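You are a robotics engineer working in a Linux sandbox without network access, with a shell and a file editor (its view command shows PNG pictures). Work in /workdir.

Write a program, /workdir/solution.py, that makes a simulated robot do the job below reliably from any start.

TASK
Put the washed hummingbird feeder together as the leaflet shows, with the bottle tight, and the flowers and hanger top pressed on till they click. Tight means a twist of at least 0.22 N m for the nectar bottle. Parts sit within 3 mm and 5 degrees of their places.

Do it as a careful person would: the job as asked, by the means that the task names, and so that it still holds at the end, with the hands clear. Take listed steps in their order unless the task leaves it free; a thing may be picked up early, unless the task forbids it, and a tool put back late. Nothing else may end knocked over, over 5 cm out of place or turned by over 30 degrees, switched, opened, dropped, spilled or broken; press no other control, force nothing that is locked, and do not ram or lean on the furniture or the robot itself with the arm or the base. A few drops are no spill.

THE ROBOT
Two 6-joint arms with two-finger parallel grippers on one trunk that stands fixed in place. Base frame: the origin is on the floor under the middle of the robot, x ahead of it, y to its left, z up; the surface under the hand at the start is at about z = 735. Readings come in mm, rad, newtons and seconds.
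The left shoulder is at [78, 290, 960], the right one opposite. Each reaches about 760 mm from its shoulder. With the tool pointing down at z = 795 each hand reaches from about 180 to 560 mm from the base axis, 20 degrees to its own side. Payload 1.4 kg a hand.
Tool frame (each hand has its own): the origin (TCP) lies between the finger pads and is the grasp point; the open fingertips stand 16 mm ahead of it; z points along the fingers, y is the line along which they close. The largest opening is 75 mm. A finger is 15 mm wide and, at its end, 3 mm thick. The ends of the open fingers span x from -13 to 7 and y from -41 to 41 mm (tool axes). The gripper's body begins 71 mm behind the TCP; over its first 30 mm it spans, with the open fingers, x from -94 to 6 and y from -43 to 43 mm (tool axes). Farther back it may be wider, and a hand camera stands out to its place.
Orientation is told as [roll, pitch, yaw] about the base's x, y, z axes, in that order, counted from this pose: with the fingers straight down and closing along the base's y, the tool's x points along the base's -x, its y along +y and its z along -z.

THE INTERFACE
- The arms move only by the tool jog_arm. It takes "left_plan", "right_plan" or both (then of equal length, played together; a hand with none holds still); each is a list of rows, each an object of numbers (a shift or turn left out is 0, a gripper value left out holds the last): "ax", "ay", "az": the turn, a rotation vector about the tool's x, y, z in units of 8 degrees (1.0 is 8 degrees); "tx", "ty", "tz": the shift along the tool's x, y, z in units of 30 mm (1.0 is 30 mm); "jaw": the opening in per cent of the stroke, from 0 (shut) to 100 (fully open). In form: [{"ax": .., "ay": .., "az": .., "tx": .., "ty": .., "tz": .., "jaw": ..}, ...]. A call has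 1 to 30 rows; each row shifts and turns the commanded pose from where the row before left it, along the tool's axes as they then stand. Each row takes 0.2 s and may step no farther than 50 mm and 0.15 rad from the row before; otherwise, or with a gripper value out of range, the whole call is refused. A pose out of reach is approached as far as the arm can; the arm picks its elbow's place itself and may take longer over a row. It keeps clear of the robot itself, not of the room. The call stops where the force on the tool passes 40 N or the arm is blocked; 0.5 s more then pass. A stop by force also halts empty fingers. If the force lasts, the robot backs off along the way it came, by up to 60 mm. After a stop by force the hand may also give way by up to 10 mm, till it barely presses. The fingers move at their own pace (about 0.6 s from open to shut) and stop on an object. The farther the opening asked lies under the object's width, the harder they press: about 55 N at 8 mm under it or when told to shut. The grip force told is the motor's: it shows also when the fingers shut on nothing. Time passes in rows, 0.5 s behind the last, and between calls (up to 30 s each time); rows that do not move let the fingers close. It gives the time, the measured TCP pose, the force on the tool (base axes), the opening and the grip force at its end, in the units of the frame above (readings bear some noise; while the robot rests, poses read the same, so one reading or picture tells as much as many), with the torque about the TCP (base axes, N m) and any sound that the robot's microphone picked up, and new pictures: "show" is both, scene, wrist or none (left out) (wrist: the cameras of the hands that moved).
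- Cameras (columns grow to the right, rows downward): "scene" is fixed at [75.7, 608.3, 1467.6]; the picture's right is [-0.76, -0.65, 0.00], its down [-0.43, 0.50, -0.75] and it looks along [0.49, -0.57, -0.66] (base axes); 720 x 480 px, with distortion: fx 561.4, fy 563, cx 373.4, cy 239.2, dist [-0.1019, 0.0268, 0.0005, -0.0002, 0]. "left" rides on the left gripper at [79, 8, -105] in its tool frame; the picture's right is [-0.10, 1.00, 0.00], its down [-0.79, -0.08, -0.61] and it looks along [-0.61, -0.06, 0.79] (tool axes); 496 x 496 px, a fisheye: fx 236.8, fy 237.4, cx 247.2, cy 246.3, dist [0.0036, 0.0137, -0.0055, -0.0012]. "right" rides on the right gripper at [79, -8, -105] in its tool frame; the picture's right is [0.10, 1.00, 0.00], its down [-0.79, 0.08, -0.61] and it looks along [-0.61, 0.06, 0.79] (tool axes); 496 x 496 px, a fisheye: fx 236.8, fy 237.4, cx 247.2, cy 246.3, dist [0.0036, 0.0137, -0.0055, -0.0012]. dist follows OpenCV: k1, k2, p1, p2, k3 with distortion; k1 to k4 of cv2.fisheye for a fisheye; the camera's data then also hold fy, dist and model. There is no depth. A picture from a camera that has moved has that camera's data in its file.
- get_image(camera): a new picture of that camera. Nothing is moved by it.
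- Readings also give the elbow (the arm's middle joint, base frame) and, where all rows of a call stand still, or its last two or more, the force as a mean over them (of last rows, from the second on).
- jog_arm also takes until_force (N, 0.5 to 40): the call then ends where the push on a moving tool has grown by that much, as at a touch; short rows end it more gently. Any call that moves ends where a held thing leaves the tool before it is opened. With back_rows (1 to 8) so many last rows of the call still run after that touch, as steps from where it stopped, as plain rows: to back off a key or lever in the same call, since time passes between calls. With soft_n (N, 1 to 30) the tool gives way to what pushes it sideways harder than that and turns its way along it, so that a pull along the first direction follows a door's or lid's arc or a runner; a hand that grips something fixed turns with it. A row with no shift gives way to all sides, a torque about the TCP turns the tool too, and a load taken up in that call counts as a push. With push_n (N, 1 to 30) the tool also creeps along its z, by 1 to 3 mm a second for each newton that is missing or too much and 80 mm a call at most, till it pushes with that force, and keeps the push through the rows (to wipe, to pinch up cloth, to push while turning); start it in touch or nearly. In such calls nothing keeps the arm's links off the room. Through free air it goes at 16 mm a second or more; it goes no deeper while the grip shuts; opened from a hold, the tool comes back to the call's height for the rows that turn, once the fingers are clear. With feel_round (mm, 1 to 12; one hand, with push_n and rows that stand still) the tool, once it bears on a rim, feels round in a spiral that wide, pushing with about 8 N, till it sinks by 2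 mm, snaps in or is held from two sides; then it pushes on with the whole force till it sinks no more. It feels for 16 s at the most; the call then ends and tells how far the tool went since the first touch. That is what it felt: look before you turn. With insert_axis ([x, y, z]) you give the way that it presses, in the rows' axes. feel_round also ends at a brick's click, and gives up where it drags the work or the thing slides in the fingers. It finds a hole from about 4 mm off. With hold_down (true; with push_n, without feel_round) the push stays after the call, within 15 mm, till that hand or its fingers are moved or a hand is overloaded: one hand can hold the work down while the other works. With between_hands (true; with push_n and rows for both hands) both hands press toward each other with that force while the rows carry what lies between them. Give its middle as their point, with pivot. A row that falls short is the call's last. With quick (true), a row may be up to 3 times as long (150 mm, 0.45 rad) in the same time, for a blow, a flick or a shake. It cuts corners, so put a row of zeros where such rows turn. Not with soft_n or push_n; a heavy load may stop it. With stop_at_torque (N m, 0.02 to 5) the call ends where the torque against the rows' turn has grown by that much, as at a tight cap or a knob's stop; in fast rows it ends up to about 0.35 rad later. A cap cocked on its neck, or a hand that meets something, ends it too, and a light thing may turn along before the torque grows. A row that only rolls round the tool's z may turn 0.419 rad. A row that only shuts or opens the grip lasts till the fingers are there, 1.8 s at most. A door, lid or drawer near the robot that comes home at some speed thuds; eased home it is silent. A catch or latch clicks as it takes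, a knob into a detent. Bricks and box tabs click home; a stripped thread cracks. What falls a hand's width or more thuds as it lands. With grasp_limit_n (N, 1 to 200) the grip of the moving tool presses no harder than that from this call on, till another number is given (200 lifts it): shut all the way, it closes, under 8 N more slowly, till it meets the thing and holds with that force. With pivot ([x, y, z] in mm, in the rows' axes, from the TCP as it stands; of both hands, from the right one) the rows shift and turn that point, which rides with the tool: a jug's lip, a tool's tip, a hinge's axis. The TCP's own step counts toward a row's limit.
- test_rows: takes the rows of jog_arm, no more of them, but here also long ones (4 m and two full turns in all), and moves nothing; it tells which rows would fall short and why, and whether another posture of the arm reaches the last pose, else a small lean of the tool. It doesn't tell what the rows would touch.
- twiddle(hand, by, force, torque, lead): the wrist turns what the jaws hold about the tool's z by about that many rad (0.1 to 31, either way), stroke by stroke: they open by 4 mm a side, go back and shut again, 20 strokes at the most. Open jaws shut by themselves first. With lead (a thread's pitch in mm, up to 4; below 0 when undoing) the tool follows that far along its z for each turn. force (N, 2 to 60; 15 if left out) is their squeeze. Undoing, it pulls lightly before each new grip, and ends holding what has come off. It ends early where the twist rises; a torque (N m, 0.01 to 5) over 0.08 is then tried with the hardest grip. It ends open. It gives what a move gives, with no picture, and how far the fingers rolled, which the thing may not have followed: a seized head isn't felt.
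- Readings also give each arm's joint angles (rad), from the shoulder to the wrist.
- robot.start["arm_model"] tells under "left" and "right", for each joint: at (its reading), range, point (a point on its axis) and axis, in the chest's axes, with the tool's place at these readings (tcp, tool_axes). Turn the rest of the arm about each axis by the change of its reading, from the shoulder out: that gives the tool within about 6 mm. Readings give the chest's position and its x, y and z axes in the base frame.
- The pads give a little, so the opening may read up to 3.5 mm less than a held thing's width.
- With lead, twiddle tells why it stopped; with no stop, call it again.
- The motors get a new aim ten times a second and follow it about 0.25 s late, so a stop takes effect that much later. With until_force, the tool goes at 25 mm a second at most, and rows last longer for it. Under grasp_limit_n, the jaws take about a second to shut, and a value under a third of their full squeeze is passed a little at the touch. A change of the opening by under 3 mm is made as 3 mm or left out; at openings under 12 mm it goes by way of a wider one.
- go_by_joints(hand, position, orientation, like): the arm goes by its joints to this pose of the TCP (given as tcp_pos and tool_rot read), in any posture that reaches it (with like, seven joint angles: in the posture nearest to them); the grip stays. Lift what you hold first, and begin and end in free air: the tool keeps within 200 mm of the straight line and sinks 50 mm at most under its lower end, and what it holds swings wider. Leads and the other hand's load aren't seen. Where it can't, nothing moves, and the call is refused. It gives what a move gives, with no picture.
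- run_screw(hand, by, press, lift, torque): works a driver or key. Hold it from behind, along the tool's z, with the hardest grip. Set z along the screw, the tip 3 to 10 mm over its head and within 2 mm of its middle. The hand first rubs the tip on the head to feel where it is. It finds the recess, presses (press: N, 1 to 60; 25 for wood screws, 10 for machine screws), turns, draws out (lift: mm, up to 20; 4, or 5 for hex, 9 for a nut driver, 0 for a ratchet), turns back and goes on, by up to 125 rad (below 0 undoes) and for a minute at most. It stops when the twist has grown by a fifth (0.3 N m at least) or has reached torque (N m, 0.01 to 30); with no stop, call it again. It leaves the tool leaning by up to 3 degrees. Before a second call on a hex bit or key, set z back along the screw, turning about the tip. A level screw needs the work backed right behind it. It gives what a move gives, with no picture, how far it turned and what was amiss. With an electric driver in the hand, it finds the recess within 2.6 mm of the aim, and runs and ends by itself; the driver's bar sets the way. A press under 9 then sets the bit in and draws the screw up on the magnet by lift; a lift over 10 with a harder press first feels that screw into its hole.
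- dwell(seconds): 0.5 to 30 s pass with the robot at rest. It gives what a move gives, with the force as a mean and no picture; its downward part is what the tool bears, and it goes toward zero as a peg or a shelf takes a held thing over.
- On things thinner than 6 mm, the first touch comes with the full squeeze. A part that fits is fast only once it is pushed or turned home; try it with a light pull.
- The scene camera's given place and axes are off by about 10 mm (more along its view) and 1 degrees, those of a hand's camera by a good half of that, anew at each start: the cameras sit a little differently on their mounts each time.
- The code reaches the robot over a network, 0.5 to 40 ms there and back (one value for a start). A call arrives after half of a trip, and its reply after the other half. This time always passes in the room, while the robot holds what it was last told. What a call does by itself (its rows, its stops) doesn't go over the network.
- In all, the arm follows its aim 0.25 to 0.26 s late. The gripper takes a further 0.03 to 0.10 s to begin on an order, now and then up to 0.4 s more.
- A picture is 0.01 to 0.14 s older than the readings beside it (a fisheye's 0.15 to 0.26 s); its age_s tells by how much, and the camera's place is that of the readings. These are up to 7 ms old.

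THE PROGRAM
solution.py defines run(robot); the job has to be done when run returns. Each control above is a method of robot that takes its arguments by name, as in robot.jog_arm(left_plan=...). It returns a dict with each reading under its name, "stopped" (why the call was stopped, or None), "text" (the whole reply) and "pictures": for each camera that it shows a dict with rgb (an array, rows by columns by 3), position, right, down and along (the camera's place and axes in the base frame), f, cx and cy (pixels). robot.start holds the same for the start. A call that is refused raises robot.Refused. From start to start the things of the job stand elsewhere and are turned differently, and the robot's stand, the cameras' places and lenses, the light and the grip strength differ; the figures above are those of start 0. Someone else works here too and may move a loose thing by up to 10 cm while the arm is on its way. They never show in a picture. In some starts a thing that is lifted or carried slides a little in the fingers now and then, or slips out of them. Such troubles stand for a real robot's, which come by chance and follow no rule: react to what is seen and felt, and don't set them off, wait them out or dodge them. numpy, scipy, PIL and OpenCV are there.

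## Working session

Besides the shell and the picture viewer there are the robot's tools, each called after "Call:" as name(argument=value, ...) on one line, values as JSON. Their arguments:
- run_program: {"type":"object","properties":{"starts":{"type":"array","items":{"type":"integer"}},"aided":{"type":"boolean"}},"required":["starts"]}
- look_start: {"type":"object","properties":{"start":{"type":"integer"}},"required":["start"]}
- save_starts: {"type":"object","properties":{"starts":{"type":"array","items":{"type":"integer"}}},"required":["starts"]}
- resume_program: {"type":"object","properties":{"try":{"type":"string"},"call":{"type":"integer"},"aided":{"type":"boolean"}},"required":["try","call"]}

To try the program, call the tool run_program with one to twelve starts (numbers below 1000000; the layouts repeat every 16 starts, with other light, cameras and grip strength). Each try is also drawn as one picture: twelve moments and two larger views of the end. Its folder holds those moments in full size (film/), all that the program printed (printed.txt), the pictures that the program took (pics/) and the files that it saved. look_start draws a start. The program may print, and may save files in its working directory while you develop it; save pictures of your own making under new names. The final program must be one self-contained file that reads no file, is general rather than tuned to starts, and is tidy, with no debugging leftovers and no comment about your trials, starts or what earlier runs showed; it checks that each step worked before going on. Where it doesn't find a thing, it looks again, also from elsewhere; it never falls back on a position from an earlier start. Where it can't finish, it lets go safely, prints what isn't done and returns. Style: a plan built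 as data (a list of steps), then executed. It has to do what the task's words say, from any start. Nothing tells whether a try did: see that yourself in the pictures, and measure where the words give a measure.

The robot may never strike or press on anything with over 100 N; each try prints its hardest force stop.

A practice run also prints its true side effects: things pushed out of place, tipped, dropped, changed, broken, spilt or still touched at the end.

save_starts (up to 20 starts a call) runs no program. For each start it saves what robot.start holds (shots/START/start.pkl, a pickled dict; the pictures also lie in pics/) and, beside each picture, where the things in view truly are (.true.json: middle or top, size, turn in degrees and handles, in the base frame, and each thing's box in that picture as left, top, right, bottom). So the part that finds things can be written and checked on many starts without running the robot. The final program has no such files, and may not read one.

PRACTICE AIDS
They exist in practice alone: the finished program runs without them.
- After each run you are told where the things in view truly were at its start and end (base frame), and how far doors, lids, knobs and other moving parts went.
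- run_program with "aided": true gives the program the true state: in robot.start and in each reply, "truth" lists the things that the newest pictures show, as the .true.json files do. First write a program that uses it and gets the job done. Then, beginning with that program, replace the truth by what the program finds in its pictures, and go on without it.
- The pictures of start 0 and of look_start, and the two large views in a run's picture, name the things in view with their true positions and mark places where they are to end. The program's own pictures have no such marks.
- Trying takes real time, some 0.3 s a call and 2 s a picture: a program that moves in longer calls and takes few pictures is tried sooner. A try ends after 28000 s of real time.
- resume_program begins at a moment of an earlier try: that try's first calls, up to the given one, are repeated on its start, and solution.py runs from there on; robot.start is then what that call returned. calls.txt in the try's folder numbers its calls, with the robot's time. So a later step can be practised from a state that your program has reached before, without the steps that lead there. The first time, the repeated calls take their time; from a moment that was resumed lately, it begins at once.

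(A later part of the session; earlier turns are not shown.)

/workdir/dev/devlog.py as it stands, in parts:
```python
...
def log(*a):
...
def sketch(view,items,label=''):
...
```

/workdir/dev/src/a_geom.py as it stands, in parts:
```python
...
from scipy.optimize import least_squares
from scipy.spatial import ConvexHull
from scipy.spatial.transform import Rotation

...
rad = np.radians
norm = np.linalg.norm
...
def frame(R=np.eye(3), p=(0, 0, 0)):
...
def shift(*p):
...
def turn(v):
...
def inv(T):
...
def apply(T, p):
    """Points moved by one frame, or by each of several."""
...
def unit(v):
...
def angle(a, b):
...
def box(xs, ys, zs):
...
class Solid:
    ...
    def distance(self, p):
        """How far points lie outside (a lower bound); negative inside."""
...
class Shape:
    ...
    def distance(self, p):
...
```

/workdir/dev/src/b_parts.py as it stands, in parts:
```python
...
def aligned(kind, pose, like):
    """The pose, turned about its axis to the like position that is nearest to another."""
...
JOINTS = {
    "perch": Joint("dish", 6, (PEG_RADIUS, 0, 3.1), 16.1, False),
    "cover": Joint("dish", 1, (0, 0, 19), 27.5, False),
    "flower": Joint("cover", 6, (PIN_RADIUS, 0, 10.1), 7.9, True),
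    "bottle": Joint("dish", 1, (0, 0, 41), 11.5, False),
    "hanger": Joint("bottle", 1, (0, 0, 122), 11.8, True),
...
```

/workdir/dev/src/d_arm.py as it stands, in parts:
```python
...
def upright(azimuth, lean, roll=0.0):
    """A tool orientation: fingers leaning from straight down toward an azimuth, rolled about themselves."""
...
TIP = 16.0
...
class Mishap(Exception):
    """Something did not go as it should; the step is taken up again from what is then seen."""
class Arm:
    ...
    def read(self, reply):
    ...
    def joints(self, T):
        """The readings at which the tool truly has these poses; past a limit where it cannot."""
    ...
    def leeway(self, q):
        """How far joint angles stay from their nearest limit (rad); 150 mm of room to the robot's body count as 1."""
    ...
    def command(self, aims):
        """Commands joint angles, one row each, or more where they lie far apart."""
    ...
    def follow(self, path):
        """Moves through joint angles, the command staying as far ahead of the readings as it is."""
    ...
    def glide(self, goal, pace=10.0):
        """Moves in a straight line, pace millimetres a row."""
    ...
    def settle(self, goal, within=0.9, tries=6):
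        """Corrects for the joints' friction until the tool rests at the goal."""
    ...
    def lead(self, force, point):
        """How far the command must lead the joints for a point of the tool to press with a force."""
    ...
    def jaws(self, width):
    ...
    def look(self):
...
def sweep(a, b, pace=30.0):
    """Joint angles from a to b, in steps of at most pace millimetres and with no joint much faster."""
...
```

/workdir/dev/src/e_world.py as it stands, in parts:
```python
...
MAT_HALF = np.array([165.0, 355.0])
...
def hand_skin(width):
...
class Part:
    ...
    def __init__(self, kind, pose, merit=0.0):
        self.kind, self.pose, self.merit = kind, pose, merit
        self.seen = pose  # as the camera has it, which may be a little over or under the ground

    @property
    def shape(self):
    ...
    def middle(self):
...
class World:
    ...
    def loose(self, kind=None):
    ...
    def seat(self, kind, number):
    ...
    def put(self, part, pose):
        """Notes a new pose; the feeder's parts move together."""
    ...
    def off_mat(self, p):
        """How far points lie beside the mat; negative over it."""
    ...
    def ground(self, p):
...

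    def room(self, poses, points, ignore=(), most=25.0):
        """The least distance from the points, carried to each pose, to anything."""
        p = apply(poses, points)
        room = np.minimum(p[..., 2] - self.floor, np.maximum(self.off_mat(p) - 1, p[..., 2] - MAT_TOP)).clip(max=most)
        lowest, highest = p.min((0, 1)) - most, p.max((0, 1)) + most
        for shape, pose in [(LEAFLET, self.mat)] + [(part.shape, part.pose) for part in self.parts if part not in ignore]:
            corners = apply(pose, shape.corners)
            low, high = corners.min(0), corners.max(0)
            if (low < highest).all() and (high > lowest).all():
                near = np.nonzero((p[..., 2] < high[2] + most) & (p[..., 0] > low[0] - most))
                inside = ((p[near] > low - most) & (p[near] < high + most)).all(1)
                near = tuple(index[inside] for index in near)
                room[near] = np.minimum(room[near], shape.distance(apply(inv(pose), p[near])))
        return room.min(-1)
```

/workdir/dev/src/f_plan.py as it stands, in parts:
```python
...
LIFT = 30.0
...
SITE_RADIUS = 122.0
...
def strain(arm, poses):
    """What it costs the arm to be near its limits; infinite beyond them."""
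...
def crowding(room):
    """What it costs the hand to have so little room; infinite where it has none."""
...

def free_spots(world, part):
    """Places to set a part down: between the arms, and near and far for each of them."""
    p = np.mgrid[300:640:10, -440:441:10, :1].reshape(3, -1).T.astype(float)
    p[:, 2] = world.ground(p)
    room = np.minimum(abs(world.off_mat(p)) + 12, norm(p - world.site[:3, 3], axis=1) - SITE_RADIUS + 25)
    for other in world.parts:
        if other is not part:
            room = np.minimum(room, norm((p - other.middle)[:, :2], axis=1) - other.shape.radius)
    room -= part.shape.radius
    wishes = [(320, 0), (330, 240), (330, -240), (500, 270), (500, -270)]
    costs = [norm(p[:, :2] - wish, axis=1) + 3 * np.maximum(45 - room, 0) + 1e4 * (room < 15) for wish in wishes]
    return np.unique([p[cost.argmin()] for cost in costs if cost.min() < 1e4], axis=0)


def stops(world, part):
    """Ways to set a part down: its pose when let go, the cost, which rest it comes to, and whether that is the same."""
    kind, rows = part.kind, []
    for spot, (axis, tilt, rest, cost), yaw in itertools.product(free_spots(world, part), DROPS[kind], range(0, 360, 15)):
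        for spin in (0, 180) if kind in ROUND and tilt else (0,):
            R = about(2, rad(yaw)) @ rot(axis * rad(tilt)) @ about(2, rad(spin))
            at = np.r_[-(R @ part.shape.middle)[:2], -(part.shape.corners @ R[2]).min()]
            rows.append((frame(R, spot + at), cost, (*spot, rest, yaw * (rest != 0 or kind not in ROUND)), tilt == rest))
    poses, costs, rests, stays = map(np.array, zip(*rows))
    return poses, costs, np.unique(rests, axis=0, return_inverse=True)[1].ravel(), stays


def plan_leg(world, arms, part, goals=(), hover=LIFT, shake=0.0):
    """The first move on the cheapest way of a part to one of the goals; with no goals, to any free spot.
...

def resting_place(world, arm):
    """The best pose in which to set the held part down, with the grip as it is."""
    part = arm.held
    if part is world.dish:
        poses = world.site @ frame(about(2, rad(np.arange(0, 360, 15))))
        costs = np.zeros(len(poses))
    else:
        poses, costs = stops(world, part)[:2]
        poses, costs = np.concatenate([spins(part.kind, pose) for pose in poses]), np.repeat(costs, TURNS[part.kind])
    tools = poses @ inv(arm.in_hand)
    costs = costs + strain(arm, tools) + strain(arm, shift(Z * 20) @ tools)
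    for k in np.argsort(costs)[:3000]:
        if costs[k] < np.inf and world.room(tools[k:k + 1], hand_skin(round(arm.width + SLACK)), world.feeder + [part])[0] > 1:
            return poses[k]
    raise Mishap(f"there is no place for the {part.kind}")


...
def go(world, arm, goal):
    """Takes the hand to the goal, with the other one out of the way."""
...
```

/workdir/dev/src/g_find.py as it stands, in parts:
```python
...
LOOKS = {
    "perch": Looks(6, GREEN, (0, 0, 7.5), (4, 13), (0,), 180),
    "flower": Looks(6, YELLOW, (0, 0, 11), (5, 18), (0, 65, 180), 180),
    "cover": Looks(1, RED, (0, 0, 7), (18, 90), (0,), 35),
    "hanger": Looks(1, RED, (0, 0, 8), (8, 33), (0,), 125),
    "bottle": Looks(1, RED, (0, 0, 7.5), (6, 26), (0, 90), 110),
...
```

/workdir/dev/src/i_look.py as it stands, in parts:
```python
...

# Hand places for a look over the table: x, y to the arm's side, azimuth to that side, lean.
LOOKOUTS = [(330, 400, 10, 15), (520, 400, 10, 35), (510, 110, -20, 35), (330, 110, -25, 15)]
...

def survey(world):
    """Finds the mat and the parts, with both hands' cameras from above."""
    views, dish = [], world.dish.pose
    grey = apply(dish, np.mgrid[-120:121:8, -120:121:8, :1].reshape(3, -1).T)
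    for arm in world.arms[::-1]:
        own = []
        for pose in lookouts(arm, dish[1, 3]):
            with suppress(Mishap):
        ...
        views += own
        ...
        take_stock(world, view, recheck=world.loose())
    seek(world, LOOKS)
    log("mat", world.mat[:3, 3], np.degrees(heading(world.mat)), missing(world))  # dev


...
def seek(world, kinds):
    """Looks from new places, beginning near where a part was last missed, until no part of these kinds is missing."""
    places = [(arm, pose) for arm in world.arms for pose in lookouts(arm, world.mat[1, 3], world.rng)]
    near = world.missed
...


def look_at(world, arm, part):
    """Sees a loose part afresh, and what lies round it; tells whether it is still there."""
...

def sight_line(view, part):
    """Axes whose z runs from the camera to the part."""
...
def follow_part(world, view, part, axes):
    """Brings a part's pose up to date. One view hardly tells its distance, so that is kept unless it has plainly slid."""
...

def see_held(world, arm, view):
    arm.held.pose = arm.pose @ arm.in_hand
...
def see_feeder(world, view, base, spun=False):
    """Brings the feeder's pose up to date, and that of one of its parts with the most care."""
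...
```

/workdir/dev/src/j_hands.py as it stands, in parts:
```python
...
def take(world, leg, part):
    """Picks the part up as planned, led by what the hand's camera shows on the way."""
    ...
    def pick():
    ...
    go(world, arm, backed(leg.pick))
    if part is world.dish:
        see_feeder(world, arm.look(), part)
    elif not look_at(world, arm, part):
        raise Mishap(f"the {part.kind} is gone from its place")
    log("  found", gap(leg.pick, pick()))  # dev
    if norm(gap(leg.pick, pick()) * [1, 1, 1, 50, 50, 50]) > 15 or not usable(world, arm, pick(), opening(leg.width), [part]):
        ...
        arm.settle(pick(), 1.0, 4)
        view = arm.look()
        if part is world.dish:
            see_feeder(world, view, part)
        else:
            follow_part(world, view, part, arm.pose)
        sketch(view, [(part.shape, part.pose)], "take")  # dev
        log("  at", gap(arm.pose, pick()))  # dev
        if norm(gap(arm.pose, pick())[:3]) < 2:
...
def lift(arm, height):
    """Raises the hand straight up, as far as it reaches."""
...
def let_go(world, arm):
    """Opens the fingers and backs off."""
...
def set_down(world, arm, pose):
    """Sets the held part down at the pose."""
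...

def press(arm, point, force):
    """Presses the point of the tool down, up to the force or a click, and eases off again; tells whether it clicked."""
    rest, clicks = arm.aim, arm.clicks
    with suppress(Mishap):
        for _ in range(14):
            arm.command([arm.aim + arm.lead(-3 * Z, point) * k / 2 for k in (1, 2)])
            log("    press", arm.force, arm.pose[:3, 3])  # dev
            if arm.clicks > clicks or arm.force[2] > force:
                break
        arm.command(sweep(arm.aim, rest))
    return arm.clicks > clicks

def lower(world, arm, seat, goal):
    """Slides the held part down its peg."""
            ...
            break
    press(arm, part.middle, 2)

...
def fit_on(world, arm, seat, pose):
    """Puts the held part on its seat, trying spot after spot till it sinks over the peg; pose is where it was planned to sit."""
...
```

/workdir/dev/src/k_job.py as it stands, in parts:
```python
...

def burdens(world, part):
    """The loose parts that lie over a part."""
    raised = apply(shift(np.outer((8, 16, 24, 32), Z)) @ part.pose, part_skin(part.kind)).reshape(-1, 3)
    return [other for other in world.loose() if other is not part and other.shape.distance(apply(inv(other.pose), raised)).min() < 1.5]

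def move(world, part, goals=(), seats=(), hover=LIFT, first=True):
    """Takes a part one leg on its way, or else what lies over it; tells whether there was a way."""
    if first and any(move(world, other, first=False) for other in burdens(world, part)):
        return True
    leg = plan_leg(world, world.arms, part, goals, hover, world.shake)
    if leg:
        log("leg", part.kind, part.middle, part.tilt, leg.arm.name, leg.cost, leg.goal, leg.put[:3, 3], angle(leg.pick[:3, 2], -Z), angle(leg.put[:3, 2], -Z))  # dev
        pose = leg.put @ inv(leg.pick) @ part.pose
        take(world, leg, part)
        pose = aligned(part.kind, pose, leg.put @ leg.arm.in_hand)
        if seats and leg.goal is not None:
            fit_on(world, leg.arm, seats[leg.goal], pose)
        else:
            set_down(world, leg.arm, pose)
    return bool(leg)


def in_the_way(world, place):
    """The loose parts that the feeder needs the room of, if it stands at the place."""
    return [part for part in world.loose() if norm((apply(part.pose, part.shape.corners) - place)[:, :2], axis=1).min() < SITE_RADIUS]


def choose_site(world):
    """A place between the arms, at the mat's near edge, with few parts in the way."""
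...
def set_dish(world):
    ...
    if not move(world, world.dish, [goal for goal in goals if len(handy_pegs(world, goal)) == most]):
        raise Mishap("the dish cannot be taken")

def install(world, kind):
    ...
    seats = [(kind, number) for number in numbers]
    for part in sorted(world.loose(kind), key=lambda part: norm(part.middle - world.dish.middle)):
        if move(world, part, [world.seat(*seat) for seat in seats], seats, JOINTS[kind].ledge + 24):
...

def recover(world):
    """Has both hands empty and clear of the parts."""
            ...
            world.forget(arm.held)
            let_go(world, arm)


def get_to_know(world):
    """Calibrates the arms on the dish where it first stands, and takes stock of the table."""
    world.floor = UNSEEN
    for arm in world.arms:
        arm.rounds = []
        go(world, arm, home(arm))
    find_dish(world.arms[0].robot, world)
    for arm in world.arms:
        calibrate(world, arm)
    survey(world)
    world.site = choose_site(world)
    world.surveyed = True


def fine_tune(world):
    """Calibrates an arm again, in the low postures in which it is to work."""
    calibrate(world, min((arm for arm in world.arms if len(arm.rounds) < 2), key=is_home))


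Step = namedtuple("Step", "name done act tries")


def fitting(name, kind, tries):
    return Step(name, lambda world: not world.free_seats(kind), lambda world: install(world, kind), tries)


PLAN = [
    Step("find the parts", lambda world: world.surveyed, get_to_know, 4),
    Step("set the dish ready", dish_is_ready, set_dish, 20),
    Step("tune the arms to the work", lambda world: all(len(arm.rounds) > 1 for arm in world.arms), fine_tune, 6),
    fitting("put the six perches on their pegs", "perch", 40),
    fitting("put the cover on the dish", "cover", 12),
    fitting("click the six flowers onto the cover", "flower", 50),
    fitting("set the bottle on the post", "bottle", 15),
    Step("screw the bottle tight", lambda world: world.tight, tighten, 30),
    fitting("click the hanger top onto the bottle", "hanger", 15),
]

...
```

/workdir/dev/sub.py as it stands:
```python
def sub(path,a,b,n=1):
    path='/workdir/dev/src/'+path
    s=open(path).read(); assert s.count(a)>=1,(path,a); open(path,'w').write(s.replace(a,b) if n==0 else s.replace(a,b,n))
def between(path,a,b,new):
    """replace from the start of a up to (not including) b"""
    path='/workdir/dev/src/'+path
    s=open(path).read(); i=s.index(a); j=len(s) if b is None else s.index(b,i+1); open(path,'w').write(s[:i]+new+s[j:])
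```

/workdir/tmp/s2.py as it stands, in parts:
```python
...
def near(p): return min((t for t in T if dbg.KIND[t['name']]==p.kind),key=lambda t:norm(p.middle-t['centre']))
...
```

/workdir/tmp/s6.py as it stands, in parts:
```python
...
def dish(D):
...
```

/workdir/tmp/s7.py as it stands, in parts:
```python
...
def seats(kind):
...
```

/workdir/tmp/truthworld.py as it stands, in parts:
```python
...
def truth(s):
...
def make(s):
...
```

View /workdir/tmp/v.png

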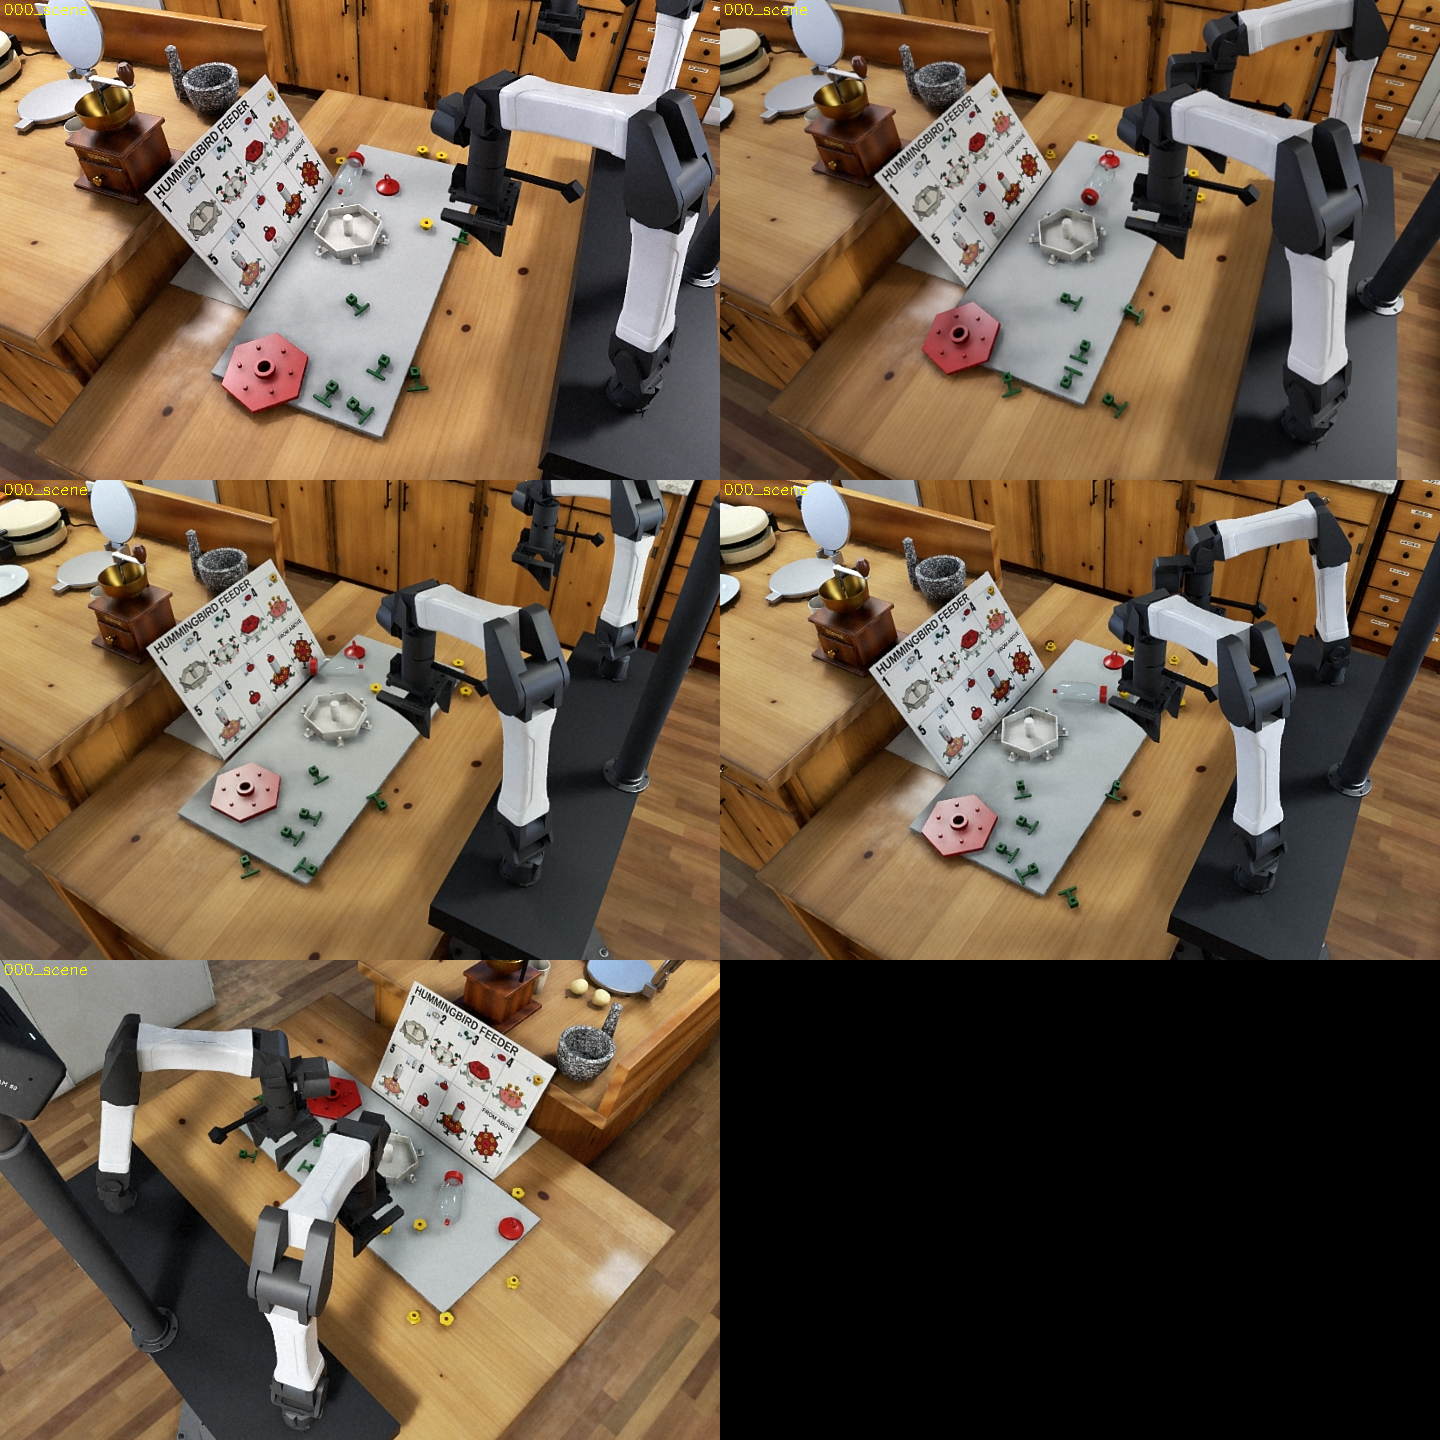

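```bash
cd /workdir && sleep 120; tail -n 4 tmp/dryA.txt tmp/dryB.txt; python - <<'E'
import sys; sys.path.insert(0,'/workdir/tmp')
from truthworld import *
for s in (4,7,12,13,15):
    w,arms=make(s)
    print(s,w.mat[:2,3])
    for t in truth(s):
        if t['name'] in ('nectar bottle','feeding flower') and (t['centre'][0]>670 or t['tilt'] not in (0,180)) or 'board' in t['name'] or 'leaflet' in t['name']: print('   ',{k:v for k,v in t.items() if k!='box'})
E
```

```text
==> tmp/dryA.txt <==
3 -10 21 legs 56 s: p0L1.0 p0L0.9 d0R1.1* p0L1.0* p0L2.3* d0R0.7* p0L2.1* p0L2.8* d0R0.7* p0L1.8* p0L2.0* c0L1.3* f0R1.0* f0R0.5* f0R0.7* f0R1.2* f0R1.3* f180R6.8 f65L1.6* b89R2.2* h15R3.3*
8 20 22 legs 62 s: p19L0.7 d0L1.2* p0L2.1* p0L5.1 p0L1.2* d0L0.5* p90L7.3* p0L2.2* d0L0.4* p0L2.2* d0L0.5* p0L5.0 p0R0.8* c0L1.3* f0R0.7* f0R0.7* f0R1.2* f0R1.3* f0R2.5* f0R1.5* b90R2.7* h26R1.3*
9 0 19 legs 61 s: d0R1.3* p21R1.1* p0L1.2* d0L0.8* p0L1.1* p0L2.1* d0L0.8* p0L2.1* p0L1.1* c0L1.3* f0R0.7* f0R0.5* f0R2.5* f0R0.6* f0R1.3* f180R7.0 f65L1.4* b90R2.1* h0R3.1*
10 45 23 legs 60 s: f0L0.5 b90R1.3 d0L0.9* p0L2.1* p21L2.2* d0L0.3* p20L1.6* p0L2.1* d0L0.3* p0L2.1* d0L0.3* p0L4.9 p0R1.0* c0L1.6* f0R0.9* f0L0.5* f0L0.5* f0R0.8* f0R1.6* f180R6.8 f65L1.8* b90R2.2* h0R3.0*

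==> tmp/dryB.txt <==
7 0 21 legs 46 s: f0R0.4 d0R1.3* p20L1.9* p0L2.3* d0L0.8* p0L1.1* p0L2.3* d0L0.8* p0L2.1* p20L2.1* c6L1.6* f0R0.5* f0R0.5* f0R0.7* f0R2.3* !no flower can be taken [ 779. -284.  743.] [ 544. -380.  746.] b90R6.0 b90L2.0* h0R2.2*
12 25 21 legs 54 s: d0L1.1* p0L2.1* p18L1.2* d0L0.4* p0L2.1* p0L2.2* d0L0.4* p0L4.9 p0R0.8* d0L0.4* p0L2.3* c0L1.3* f0R1.3* f0R0.6* f0R1.0* f0R1.4* f0R1.7* f3R1.8* !no bottle can be taken [685. -91. 774.] h0R3.1*
13 15 23 legs 64 s: f0R0.4 b90L1.5 d0L1.3* p23R1.7* p0L2.3* d0L0.6* p0L2.0* p0L2.2* d0L0.6* p0L1.1* p0L4.8 p0R1.0* c0L1.3* f0R0.7* f0R0.7* f0R0.7* f0R1.3* f180R6.7 f65L1.3* !no flower can be taken [ 780. -211.  743.] b0L0.7* h0R2.2*
14 0 21 legs 56 s: f0R0.5 b90R1.5 d0L1.0* p0L2.1* p0L2.3* d0L0.8* p0L2.1* p0L2.2* d0L0.8* p0L2.1* p0L1.0* c6L1.8* f63R4.3* f0R0.8* f0R0.6* f0R1.3* f0R2.5* f0R1.3* b90R6.0 b90R1.8* h0R2.3*
4 [570.  90.]
    {'name': 'feeding flower', 'centre': [752.0, -182.0, 743.0], 'size': [28.0, 29.0, 16.0], 'yaw': 145.0, 'tilt': 0, 'foot_top_z': [735.0, 751.0]}
    {'name': 'nectar bottle', 'centre': [700.0, -109.0, 774.0], 'size': [54.0, 54.0, 134.0], 'yaw': -83.0, 'tilt': 90, 'foot_top_z': [747.0, 801.0]}
7 [570. -10.]
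    {'name': 'feeding flower', 'centre': [779.0, -284.0, 743.0], 'size': [28.0, 29.0, 16.0], 'yaw': -138.0, 'tilt': 180, 'foot_top_z': [735.0, 751.0]}
    {'name': 'feeding flower', 'centre': [544.0, -380.0, 746.0], 'size': [28.0, 29.0, 16.0], 'yaw': 94.0, 'tilt': 65, 'foot_top_z': [730.0, 762.0]}
    {'name': 'feeding flower', 'centre': [696.0, -396.0, 743.0], 'size': [28.0, 29.0, 16.0], 'yaw': 127.0, 'tilt': 0, 'foot_top_z': [735.0, 751.0]}
    {'name': 'nectar bottle', 'centre': [596.0, -190.0, 774.0], 'size': [54.0, 54.0, 134.0], 'yaw': 90.0, 'tilt': 90, 'foot_top_z': [747.0, 801.0]}
12 [570.  90.]
    {'name': 'feeding flower', 'centre': [546.0, -282.0, 744.0], 'size': [28.0, 29.0, 16.0], 'yaw': -162.0, 'tilt': 3, 'foot_top_z': [735.0, 753.0]}
    {'name': 'nectar bottle', 'centre': [685.0, -91.0, 774.0], 'size': [54.0, 54.0, 134.0], 'yaw': 28.0, 'tilt': 90, 'foot_top_z': [747.0, 801.0]}
13 [570.  90.]
    {'name': 'feeding flower', 'centre': [780.0, -211.0, 743.0], 'size': [28.0, 29.0, 16.0], 'yaw': -36.0, 'tilt': 180, 'foot_top_z': [735.0, 751.0]}
    {'name': 'nectar bottle', 'centre': [601.0, -52.0, 774.0], 'size': [54.0, 54.0, 134.0], 'yaw': -158.0, 'tilt': 90, 'foot_top_z': [747.0, 801.0]}
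15 [570.  40.]
    {'name': 'feeding flower', 'centre': [400.0, -333.0, 743.0], 'size': [28.0, 29.0, 16.0], 'yaw': -170.0, 'tilt': 1, 'foot_top_z': [735.0, 752.0]}
    {'name': 'feeding flower', 'centre': [750.0, -239.0, 743.0], 'size': [28.0, 29.0, 16.0], 'yaw': 105.0, 'tilt': 0, 'foot_top_z': [735.0, 751.0]}
    {'name': 'nectar bottle', 'centre': [609.0, -152.0, 774.0], 'size': [54.0, 54.0, 134.0], 'yaw': 35.0, 'tilt': 90, 'foot_top_z': [747.0, 801.0]}
```

```bash
cd /workdir && tail -n 1 tmp/dryA.txt tmp/dryB.txt; grep STEP runs/035_start0/log.txt | cut -c1-110 | awk 'NR%3==1'; grep -n "def truepose" -A22 dev/dbg.py; ls runs/040_start0 | grep -v "^[pvw][0-9]"
```

```text
==> tmp/dryA.txt <==
11 0 20 legs 59 s: f0L0.4 d0R1.3* p36R1.3* p0L6.1 p0L1.0* d0R0.8* p0L2.1* p0L2.2* d0R0.8* p17L1.0* p20L2.0* c0L1.3* f0R1.1* f0R0.6* f0R0.8* f0L0.5* f0R1.3* f0R1.5* b90R3.3* h0R2.9*

==> tmp/dryB.txt <==
15 0 24 legs 66 s: f0R0.4 d0L1.2* p0L2.1* p0L1.0* d0R0.8* p0L1.0* p0L4.8 p0R0.9* d0R0.8* p0L2.1* p19L1.1* c0L1.3* f0R0.6* f0L0.5* f180R6.7 f65L1.7* f1R0.6* f180R6.8 f65L1.3* !no flower can be taken [ 750. -239.  743.] b90R6.5 b90L2.1* h0R2.6*
[0] ==== STEP find the parts t 0 cpu 2 wall 0
[78] ==== STEP tune the arms to the work t 219.30 cpu 104 wall 285
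[120] ==== STEP put the six perches on their pegs t 333.80 cpu 121 wall 360
[191] ==== STEP put the six perches on their pegs t 441.60 cpu 139 wall 453
[247] ==== STEP put the six perches on their pegs t 544.00 cpu 151 wall 534
[316] ==== STEP set the dish ready t 662.90 cpu 168 wall 643
[372] ==== STEP put the six perches on their pegs t 764.10 cpu 180 wall 731
[418] ==== STEP put the cover on the dish t 838.00 cpu 191 wall 793
[483] ==== STEP click the six flowers onto the cover t 959.50 cpu 216 wall 908
[580] ==== STEP click the six flowers onto the cover t 1130.60 cpu 261 wall 1087
[715] ==== STEP click the six flowers onto the cover t 1436.10 cpu 321 wall 1409
[825] ==== STEP screw the bottle tight t 1632.60 cpu 348 wall 1606
[1223] ==== STEP screw the bottle tight t 2115.00 cpu 369 wall 2102
26:def truepose(t):
27-    from a_geom import shift,turn,Z,X,rad
28-    from b_parts import SHAPES
29-    return shift(t['centre'])@turn(Z*rad(t['yaw']))@turn(X*rad(t['tilt']))@shift(-SHAPES[KIND[t['name']]].middle)
30-def compose(items):
31-    """one Shape from placed shapes"""
32-    import copy
33-    from a_geom import Shape,Solid,apply
34-    s=Shape.__new__(Shape); s.solids=[]; s.colours=[]; E=[]
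35-    for sh,T in items:
36-        s.solids+=[Solid(apply(T,x.corners)) for x in sh.solids]; s.colours+=sh.colours
37-        e=sh.edges.copy(); e['p']=apply(T,e['p'])
38-        for k in ('along','n1','n2'): e[k]=e[k]@T[:3,:3].T
39-        E.append(e)
40-    s.edges=np.concatenate(E); return s
calls.txt
film
film.png
log.txt
pics
printed.txt
solution.py
```

```bash
cd /workdir && python - <<'E'
import sys; sys.path.insert(0,'dev')
from sub import *
s=open('dev/dbg.py').read()
s=s.replace("from a_geom import shift,turn,Z,X,rad\n    from b_parts import SHAPES\n    return shift(t['centre'])@turn(Z*rad(t['yaw']))@turn(X*rad(t['tilt']))","from a_geom import shift,turn,Z,X,Y,rad\n    from b_parts import SHAPES\n    return shift(t['centre'])@turn(Z*rad(t['yaw']))@turn((-Y if 'bottle' in t['name'] else X)*rad(t['tilt']))")
open('dev/dbg.py','w').write(s)

sub('a_geom.py','from scipy.spatial import ConvexHull\n','from scipy.sparse.csgraph import dijkstra\nfrom scipy.spatial import ConvexHull, KDTree\n')
between('f_plan.py','def free_spots','def stops','''def elbow_room(world, part, p):
    """How far a part, with its middle over these points, is from the others and from the mat's edge."""
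    room = abs(world.off_mat(p)) + 12
    for other in world.parts:
        if other is not part:
            room = np.minimum(room, norm((p - other.middle)[:, :2], axis=1) - other.shape.radius)
    return room - part.shape.radius


def free_spots(world, part):
    """Places to set a part down: between the arms, and near and far for each of them."""
    p = np.mgrid[300:640:10, -440:441:10, :1].reshape(3, -1).T.astype(float)
    p[:, 2] = world.ground(p)
    room = np.minimum(elbow_room(world, part, p), norm(p - world.site[:3, 3], axis=1) - SITE_RADIUS + 25 - part.shape.radius)
    wishes = [(320, 0), (330, 240), (330, -240), (500, 270), (500, -270)]
    costs = [norm(p[:, :2] - wish, axis=1) + 3 * np.maximum(45 - room, 0) + 1e4 * (room < 15) for wish in wishes]
    return np.unique([p[cost.argmin()] for cost in costs if cost.min() < 1e4], axis=0)


''')
sub('f_plan.py','''def resting_place(''','''def drag_way(world, part):
    """Shifts, cell by cell, that take a part over the ground to a free place within easy reach."""
    cell = 5.0
    p = part.middle + np.mgrid[-50:51, -70:71, :1].reshape(3, -1).T * cell
    p = p[world.ground(p) <= world.ground(part.middle)]
    room = np.minimum(elbow_room(world, part, p), LEAFLET.distance(apply(inv(world.mat), p)) - part.shape.radius)
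    far = np.min([norm((p - arm.root - arm.flaws[12:])[:, :2], axis=1) for arm in world.arms], axis=0)
    toll = 1 + 0.3 * np.maximum(22 - room, 0) + 0.1 * np.maximum(far - 690, 0)
    links = KDTree(p).sparse_distance_matrix(KDTree(p), 2.3 * cell).multiply(toll)
    start = norm(p - part.middle, axis=1).argmin()
    cost, before = dijkstra(links, indices=start, return_predecessors=True)
    cost += 20 * (np.maximum(abs(far - 450) - 150, 0) + np.maximum(32 - room, 0) + np.maximum(25 - norm(p - p[start], axis=1), 0))
    way = [cost.argmin()]
    while way[0] != start:
        way.insert(0, before[way[0]])
    return p[way] - p[start]


def crown(part):
    """The middle of what is highest on a part."""
    p = apply(part.pose, part.shape.corners)
    top = p[p[:, 2] > p[:, 2].max() - 0.08 * part.shape.radius]
    return np.r_[(top.min(0) + top.max(0))[:2] / 2, p[:, 2].max()]


def plan_drag(world, part):
    """The arm, and the poses in which its shut fingertips bear on the part's crown, for the next stretch of its way."""
    way = drag_way(world, part)
    way = way[np.cumprod(norm(way, axis=1) < 75) > 0]
    tips = box((-4.3, 6), (-2.5, 2.5), (TIP,))
    azimuth, lean, roll = rad(np.mgrid[-20:21:10, 0:66:2.5, -90:91:45].reshape(3, -1))
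    found = []
    for arm in world.arms:
        R = upright(azimuth + np.arctan2(*(part.middle - arm.root)[1::-1]), lean, roll)
        p = apply(frame(R), tips)
        low = np.exp((p[..., 2:].min(1, keepdims=True) - p[..., 2:]) / 0.3)
        poses = frame(R, crown(part) - (p * low).sum(1) / low.sum(1))
        ends = [shift(move) @ poses for move in way[[0, len(way) // 2, -1]]]
        cost = sum(strain(arm, T) for T in ends + [shift(Z * 20) @ poses]) + world.shake * world.rng.random(len(poses))
        for T in ends:
            ok = cost < np.inf
            if ok.any():
                cost[ok] += crowding(world.room(shift(Z * -2) @ T[ok], hand_skin(0), [part]))
        found.append((cost.min(), arm, shift(way) @ poses[cost.argmin()]))
    cost, arm, poses = min(found, key=lambda option: option[0])
    log("drag", part.kind, part.middle, arm.name, cost, way[-1], angle(poses[0, :3, 2], -Z), poses[0, :3, 0], arm.joints(poses[0]).round(2).tolist())  # dev
    if cost == np.inf:
        raise Mishap(f"the {part.kind} is out of reach")
    return arm, poses


def resting_place(''')
E
cat > tmp/dg.py <<'E'
import sys; sys.path.insert(0,'/workdir/tmp')
from truthworld import *
for s in (4,7,12,13,15):
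    w,arms=make(s); w.site=choose_site(w); print('start',s)
    for p in w.loose('flower')+w.loose('bottle'):
        if p.middle[0]>670 or 0<p.tilt-10<70:
            for k in range(8):
                t0=time.time()
                leg=plan_leg(w,arms,p)
                if leg: print('  leg',p.kind,p.middle,leg.cost,angle(leg.pick[:3,2],-Z)); break
                try: arm,poses=plan_drag(w,p)
                except Mishap as m: print(m); break
                p.pose=poses[-1]@inv(poses[0])@p.pose
E
time python tmp/dg.py
```

```text
start 4
[0] drag flower [ 752. -182.  743.] right 0.85 [ 10. -70.   0.] 52.50 [-0.2  1.  -0. ] [0.09, 1.32, 0.93, -0.05, -0.06, 1.52]
[0] drag flower [ 762. -252.  743.] right 0.34 [-55. -45.   0.] 55.00 [-0.2 -0.8 -0.6] [0.09, 1.33, 0.84, 0.0, -0.13, -0.88]
  leg flower [ 707. -297.  743.] 0.727803291111053 45.000000000000014
[0] drag bottle [ 700. -109.  774.] right 0.00 [-10. -65.   0.] 52.50 [-0.6 -0.2 -0.8] [0.31, 1.1, 1.01, 0.09, 0.01, 0.01]
[0] drag bottle [ 690. -174.  774.] right 0.00 [-35. -40.   0.] 47.50 [-0.7 -0.1 -0.7] [0.21, 1.03, 1.08, 0.17, 0.01, 0.01]
  leg bottle [ 655. -214.  774.] 3.002321070444655 44.81335459832557
start 7
[0] drag flower [ 779. -284.  743.] right 0.74 [-15. -70.   0.] 52.50 [ 0.2  1.  -0. ] [-0.01, 1.38, 0.81, 0.02, 0.11, 1.66]
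[0] drag flower [ 764. -354.  743.] right 0.47 [-20. -70.   0.] 57.50 [-0.3 -0.7 -0.6] [-0.06, 1.31, 0.9, -0.09, -0.13, -0.87]
  leg flower [ 744. -424.  743.] 3.700014830301755 49.999999999999986
[0] drag flower [ 544. -380.  746.] right 0.00 [  0. -25.   0.] 12.50 [-1.   0.2 -0.2] [-0.16, 1.01, 1.09, 0.81, 0.0, 0.0]
  leg flower [ 544. -405.  746.] 1.04578749614191 10.000000000000012
  leg flower [ 696. -396.  743.] 0.7883605241881215 45.000000000000014
start 12
  leg bottle [685. -91. 774.] 1.2346752015629747 45.0
start 13
[0] drag flower [ 780. -211.  743.] right 0.96 [-20. -70.   0.] 52.50 [ 0.1  1.  -0. ] [0.09, 1.41, 0.73, 0.06, 0.11, 1.66]
[0] drag flower [ 760. -281.  743.] right 0.23 [-70. -15.   0.] 55.00 [-0.3 -0.8 -0.6] [0.05, 1.3, 0.9, -0.03, -0.13, -0.88]
  leg flower [ 690. -296.  743.] 2.432294417626635 50.0
start 15
[0] drag flower [ 750. -239.  743.] right 1.15 [ 10. -70.   0.] 52.50 [-0.4 -0.7 -0.6] [0.15, 1.31, 0.84, 0.05, 0.05, -0.75]
[0] drag flower [ 760. -309.  743.] right 0.73 [-55. -45.   0.] 55.00 [-0.1 -0.8 -0.6] [-0.04, 1.3, 0.88, 0.01, -0.3, -1.01]
  leg flower [ 705. -354.  743.] 0.7285167423683743 45.00000000000003
real	0m7.857s
user	0m8.935s
sys	0m0.427s
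```

```bash
cd /workdir && python - <<'E'
import sys; sys.path.insert(0,'dev')
from sub import *
sub('f_plan.py','''    far = np.min([norm((p - arm.root - arm.flaws[12:])[:, :2], axis=1) for arm in world.arms], axis=0)
''','''    far = world.stretch(p)
''')
between('f_plan.py','def plan_drag','def resting_place','''def plan_drag(world, part, way):
    """The arm, and the pose in which its shut fingertips can bear on the part's crown all along the way."""
    tips = box((-4.3, 6), (-2.5, 2.5), (TIP,))
    azimuth, lean, roll = rad(np.mgrid[-20:21:10, 0:66:2.5, -90:91:45].reshape(3, -1))
    found = []
    for arm in world.arms:
        R = upright(azimuth + np.arctan2(*(part.middle - arm.root)[1::-1]), lean, roll)
        p = apply(frame(R), tips)
        low = np.exp((p[..., 2:].min(1, keepdims=True) - p[..., 2:]) / 0.3)
        poses = frame(R, crown(part) - (p * low).sum(1) / low.sum(1))
        cost = strain(arm, shift(Z * 25) @ poses) + 0.3 * lean + world.shake * world.rng.random(len(poses))
        for move in way[[0, len(way) // 2, -1]]:
            T = shift(move - 4 * Z) @ poses
            cost += strain(arm, T) + crowding(world.room(T, hand_skin(0), [part]))
        found.append((cost.min(), arm, poses[cost.argmin()]))
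    cost, arm, pose = min(found, key=lambda option: option[0])
    log("drag", part.kind, part.middle, arm.name, cost, way[-1], angle(pose[:3, 2], -Z), pose[:3, 0], arm.joints(pose).round(2).tolist())  # dev
    if cost == np.inf:
        raise Mishap(f"the {part.kind} is out of reach")
    return arm, pose


''')
sub('e_world.py','''    def room(self''','''    def stretch(self, p):
        """How far out from the nearer shoulder points lie."""
        return np.min([norm((p - arm.root - arm.flaws[12:])[..., :2], axis=-1) for arm in self.arms], axis=0)

    def room(self''')
sub('e_world.py','''under the ground
''','''under the ground
        self.failures = 0  # how often it was not picked up from where it lies
''')
sub('i_look.py','''def sight_line(''','''def see(world, arm, part):
    """Sees the feeder or a loose part afresh."""
    if part is world.dish:
        see_feeder(world, arm.look(), part)
    elif not look_at(world, arm, part):
        raise Mishap(f"the {part.kind} is gone from its place")


def sight_line(''')
sub('i_look.py','''def see_held(''','''def see_closely(world, arm, part):
    """Refines the pose of the feeder or a loose part that the fingers are near."""
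    view = arm.look()
    if part is world.dish:
        see_feeder(world, view, part)
    else:
        follow_part(world, view, part, arm.pose)
    sketch(view, [(part.shape, part.pose)], "close")  # dev


def see_held(''')
sub('j_hands.py','''    if part is world.dish:
        see_feeder(world, arm.look(), part)
    elif not look_at(world, arm, part):
        raise Mishap(f"the {part.kind} is gone from its place")
''','''    see(world, arm, part)
''')
sub('j_hands.py','''        view = arm.look()
        if part is world.dish:
            see_feeder(world, view, part)
        else:
            follow_part(world, view, part, arm.pose)
        sketch(view, [(part.shape, part.pose)], "take")  # dev
''','''        see_closely(world, arm, part)
''')
sub('j_hands.py','''    let_go(world, arm)
    if part is world.dish:
        see_feeder(world, arm.look(), part)
    else:
        look_at(world, arm, part)
''','''    let_go(world, arm)
    see(world, arm, part)


def bear_down(arm, point, force):
    """Presses the point of the tool down, up to the force or a click."""
    clicks, step = arm.clicks, min(3, force / 3)
    for _ in range(14):
        arm.command([arm.aim + arm.lead(-step * Z, point) * k / 2 for k in (1, 2)])
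        log("    press", arm.force, arm.pose[:3, 3])  # dev
        if arm.clicks > clicks or arm.force[2] > force:
            break


def drag(world, part):
    """Draws a part to where it can be pinched, stretch by stretch, with the shut fingertips bearing on its top."""
    part.failures = 0
    for _ in range(6):
        whole = drag_way(world, part)
        way = whole[np.cumprod(norm(whole, axis=1) < 75) > 0]
        arm, pose = plan_drag(world, part, way)
        pose, planned = shift(-crown(part)) @ pose, crown(part)
        arm.jaws(0)
        go(world, arm, shift(planned + 25 * Z) @ pose)
        see(world, arm, part)
        log("  found", crown(part) - planned, gap(part.pose, part.seen)[:3])  # dev
        if norm(crown(part) - planned) > 15:
            continue
        arm.glide(shift(crown(part) + 12 * Z) @ pose, 5)
        arm.settle(shift(crown(part) + 9 * Z) @ pose, 1.5, 3)
        see_closely(world, arm, part)
        arm.glide(shift(crown(part) - Z) @ pose, 3)
        bear_down(arm, crown(part), 3.5)
        start = arm.pose
        log("  bearing", gap(shift(crown(part)) @ pose, start))  # dev
        arm.follow(arm.joints(shift(way) @ start))
        log("  dragged", gap(start, arm.pose), arm.force)  # dev
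        sketch(arm.look(), [(part.shape, shift(gap(start, arm.pose)[:3]) @ part.pose)], "dragged")  # dev
        arm.command(sweep(arm.aim, arm.q, 10))
        world.put(part, shift(gap(start, arm.pose)[:3] * (1, 1, 0)) @ part.pose)
        lift(arm, 25)
        see(world, arm, part)
        if len(way) == len(whole):
            break
''')
between('j_hands.py','def press(','def lower(','''def press(arm, point, force):
    """Bears down and eases off again; tells whether there was a click."""
    rest, clicks = arm.aim, arm.clicks
    with suppress(Mishap):
        bear_down(arm, point, force)
        arm.command(sweep(arm.aim, rest))
    return arm.clicks > clicks


''')
sub('j_hands.py','    press(arm, part.middle, 2)','    press(arm, part.middle, 2.5)')
sub('j_hands.py','clicks, step = arm.clicks, min(3, force / 3)','clicks, step = arm.clicks, np.clip(force / 3, 2, 3)')
between('k_job.py','def move(','def in_the_way','''def move(world, part, goals=(), seats=(), hover=LIFT, first=True):
    """Takes a part one leg on its way, or else what lies over it; tells whether there was a way."""
    if first and any(move(world, other, first=False) for other in burdens(world, part)):
        return True
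    if part.failures > 2 or world.stretch(part.middle) > FAR:
        return False
    leg = plan_leg(world, world.arms, part, goals, hover, world.shake)
    if leg:
        log("leg", part.kind, part.middle, part.tilt, leg.arm.name, leg.cost, leg.goal, leg.put[:3, 3], angle(leg.pick[:3, 2], -Z), angle(leg.put[:3, 2], -Z))  # dev
        pose = leg.put @ inv(leg.pick) @ part.pose
        part.failures += 1
        take(world, leg, part)
        part.failures = 0
        pose = aligned(part.kind, pose, leg.put @ leg.arm.in_hand)
        if seats and leg.goal is not None:
            fit_on(world, leg.arm, seats[leg.goal], pose)
        else:
            set_down(world, leg.arm, pose)
    return bool(leg)


''')
sub('k_job.py','''        raise Mishap("the dish cannot be taken")''','''        drag(world, world.dish)''')
between('k_job.py','    for part in sorted(world.loose(kind)','def recover','''    parts = sorted(world.loose(kind), key=lambda part: norm(part.middle - world.dish.middle))
    if not parts:
        raise Mishap(f"no {kind} is to be seen")
    if not any(move(world, part, [world.seat(*seat) for seat in seats], seats, JOINTS[kind].ledge + 24) for part in parts):
        drag(world, parts[0])


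''')
sub('k_job.py','''

def burdens''','''
FAR = 670.0  # parts farther out than this are dragged nearer first


def burdens''')
between('i_look.py','# Hand places for a look','def survey','''# Hand places for a look over the table: x, y to the arm's side, z, azimuth to that side, lean.
LOOKOUTS = [(330, 400, 935, 10, 15), (520, 400, 935, 10, 35), (510, 110, 935, -20, 35), (330, 110, 935, -25, 15)]
FAR_LOOKOUTS = [(630, 250, 860, 0, 40), (610, 420, 860, 10, 40)]


def lookouts(arm, places, middle, rng=None):
    for place in places:
        x, y, z, azimuth, lean = place + (rng.uniform(-1, 1, 5) * (40, 90, 0, 30, 8) if rng else np.zeros(5))
        pose = frame(upright(rad(azimuth * arm.side), rad(lean)), (x, middle + y * arm.side, z))
        while arm.leeway(arm.joints(pose)) < 0.08 and pose[0, 3] > 250:
            pose = shift(10 * unit((arm.root - pose[:3, 3]) * [1, 1, 0])) @ pose
        yield pose


''')
sub('i_look.py','for pose in lookouts(arm, dish[1, 3]):','for pose in lookouts(arm, LOOKOUTS, dish[1, 3]):')
sub('i_look.py','lookouts(arm, world.mat[1, 3], world.rng)','lookouts(arm, LOOKOUTS + FAR_LOOKOUTS, world.mat[1, 3], world.rng)')
sub('i_look.py','''    seek(world, LOOKS)
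''','''    world.missed = apply(world.mat, (MAT_HALF[0], 0, 0))
    seek(world, LOOKS)
''')
E
cat > solution.py <<'E'
import sys; sys.path[:0]=['/workdir/dev/src','/workdir/dev']
import k_job, devlog
from k_job import *
def hard(world): return [p for p in world.loose() if world.stretch(p.middle)>635 and p.kind in('flower','bottle') or p.kind=='flower' and 20<p.tilt<150]
def fetch(world):
    p=max(hard(world),key=lambda p:(p.kind=='flower',world.stretch(p.middle)))
    if not move(world,p,[shift(330,-200,735+(0 if p.kind=='flower' else 0))] if p.kind=='flower' else ()): drag(world,p)
k_job.PLAN[1:]=[Step('fetch',lambda w: not hard(w),fetch,9)]
def run(robot):
    devlog.S['stop']=lambda w,name: w.shake>1.5 or devlog.S['calls']>400
    try: k_job.run(devlog.Spy(robot))
    except devlog.Stop: pass
E
python -c "import solution"
```

```text
(no output)
```

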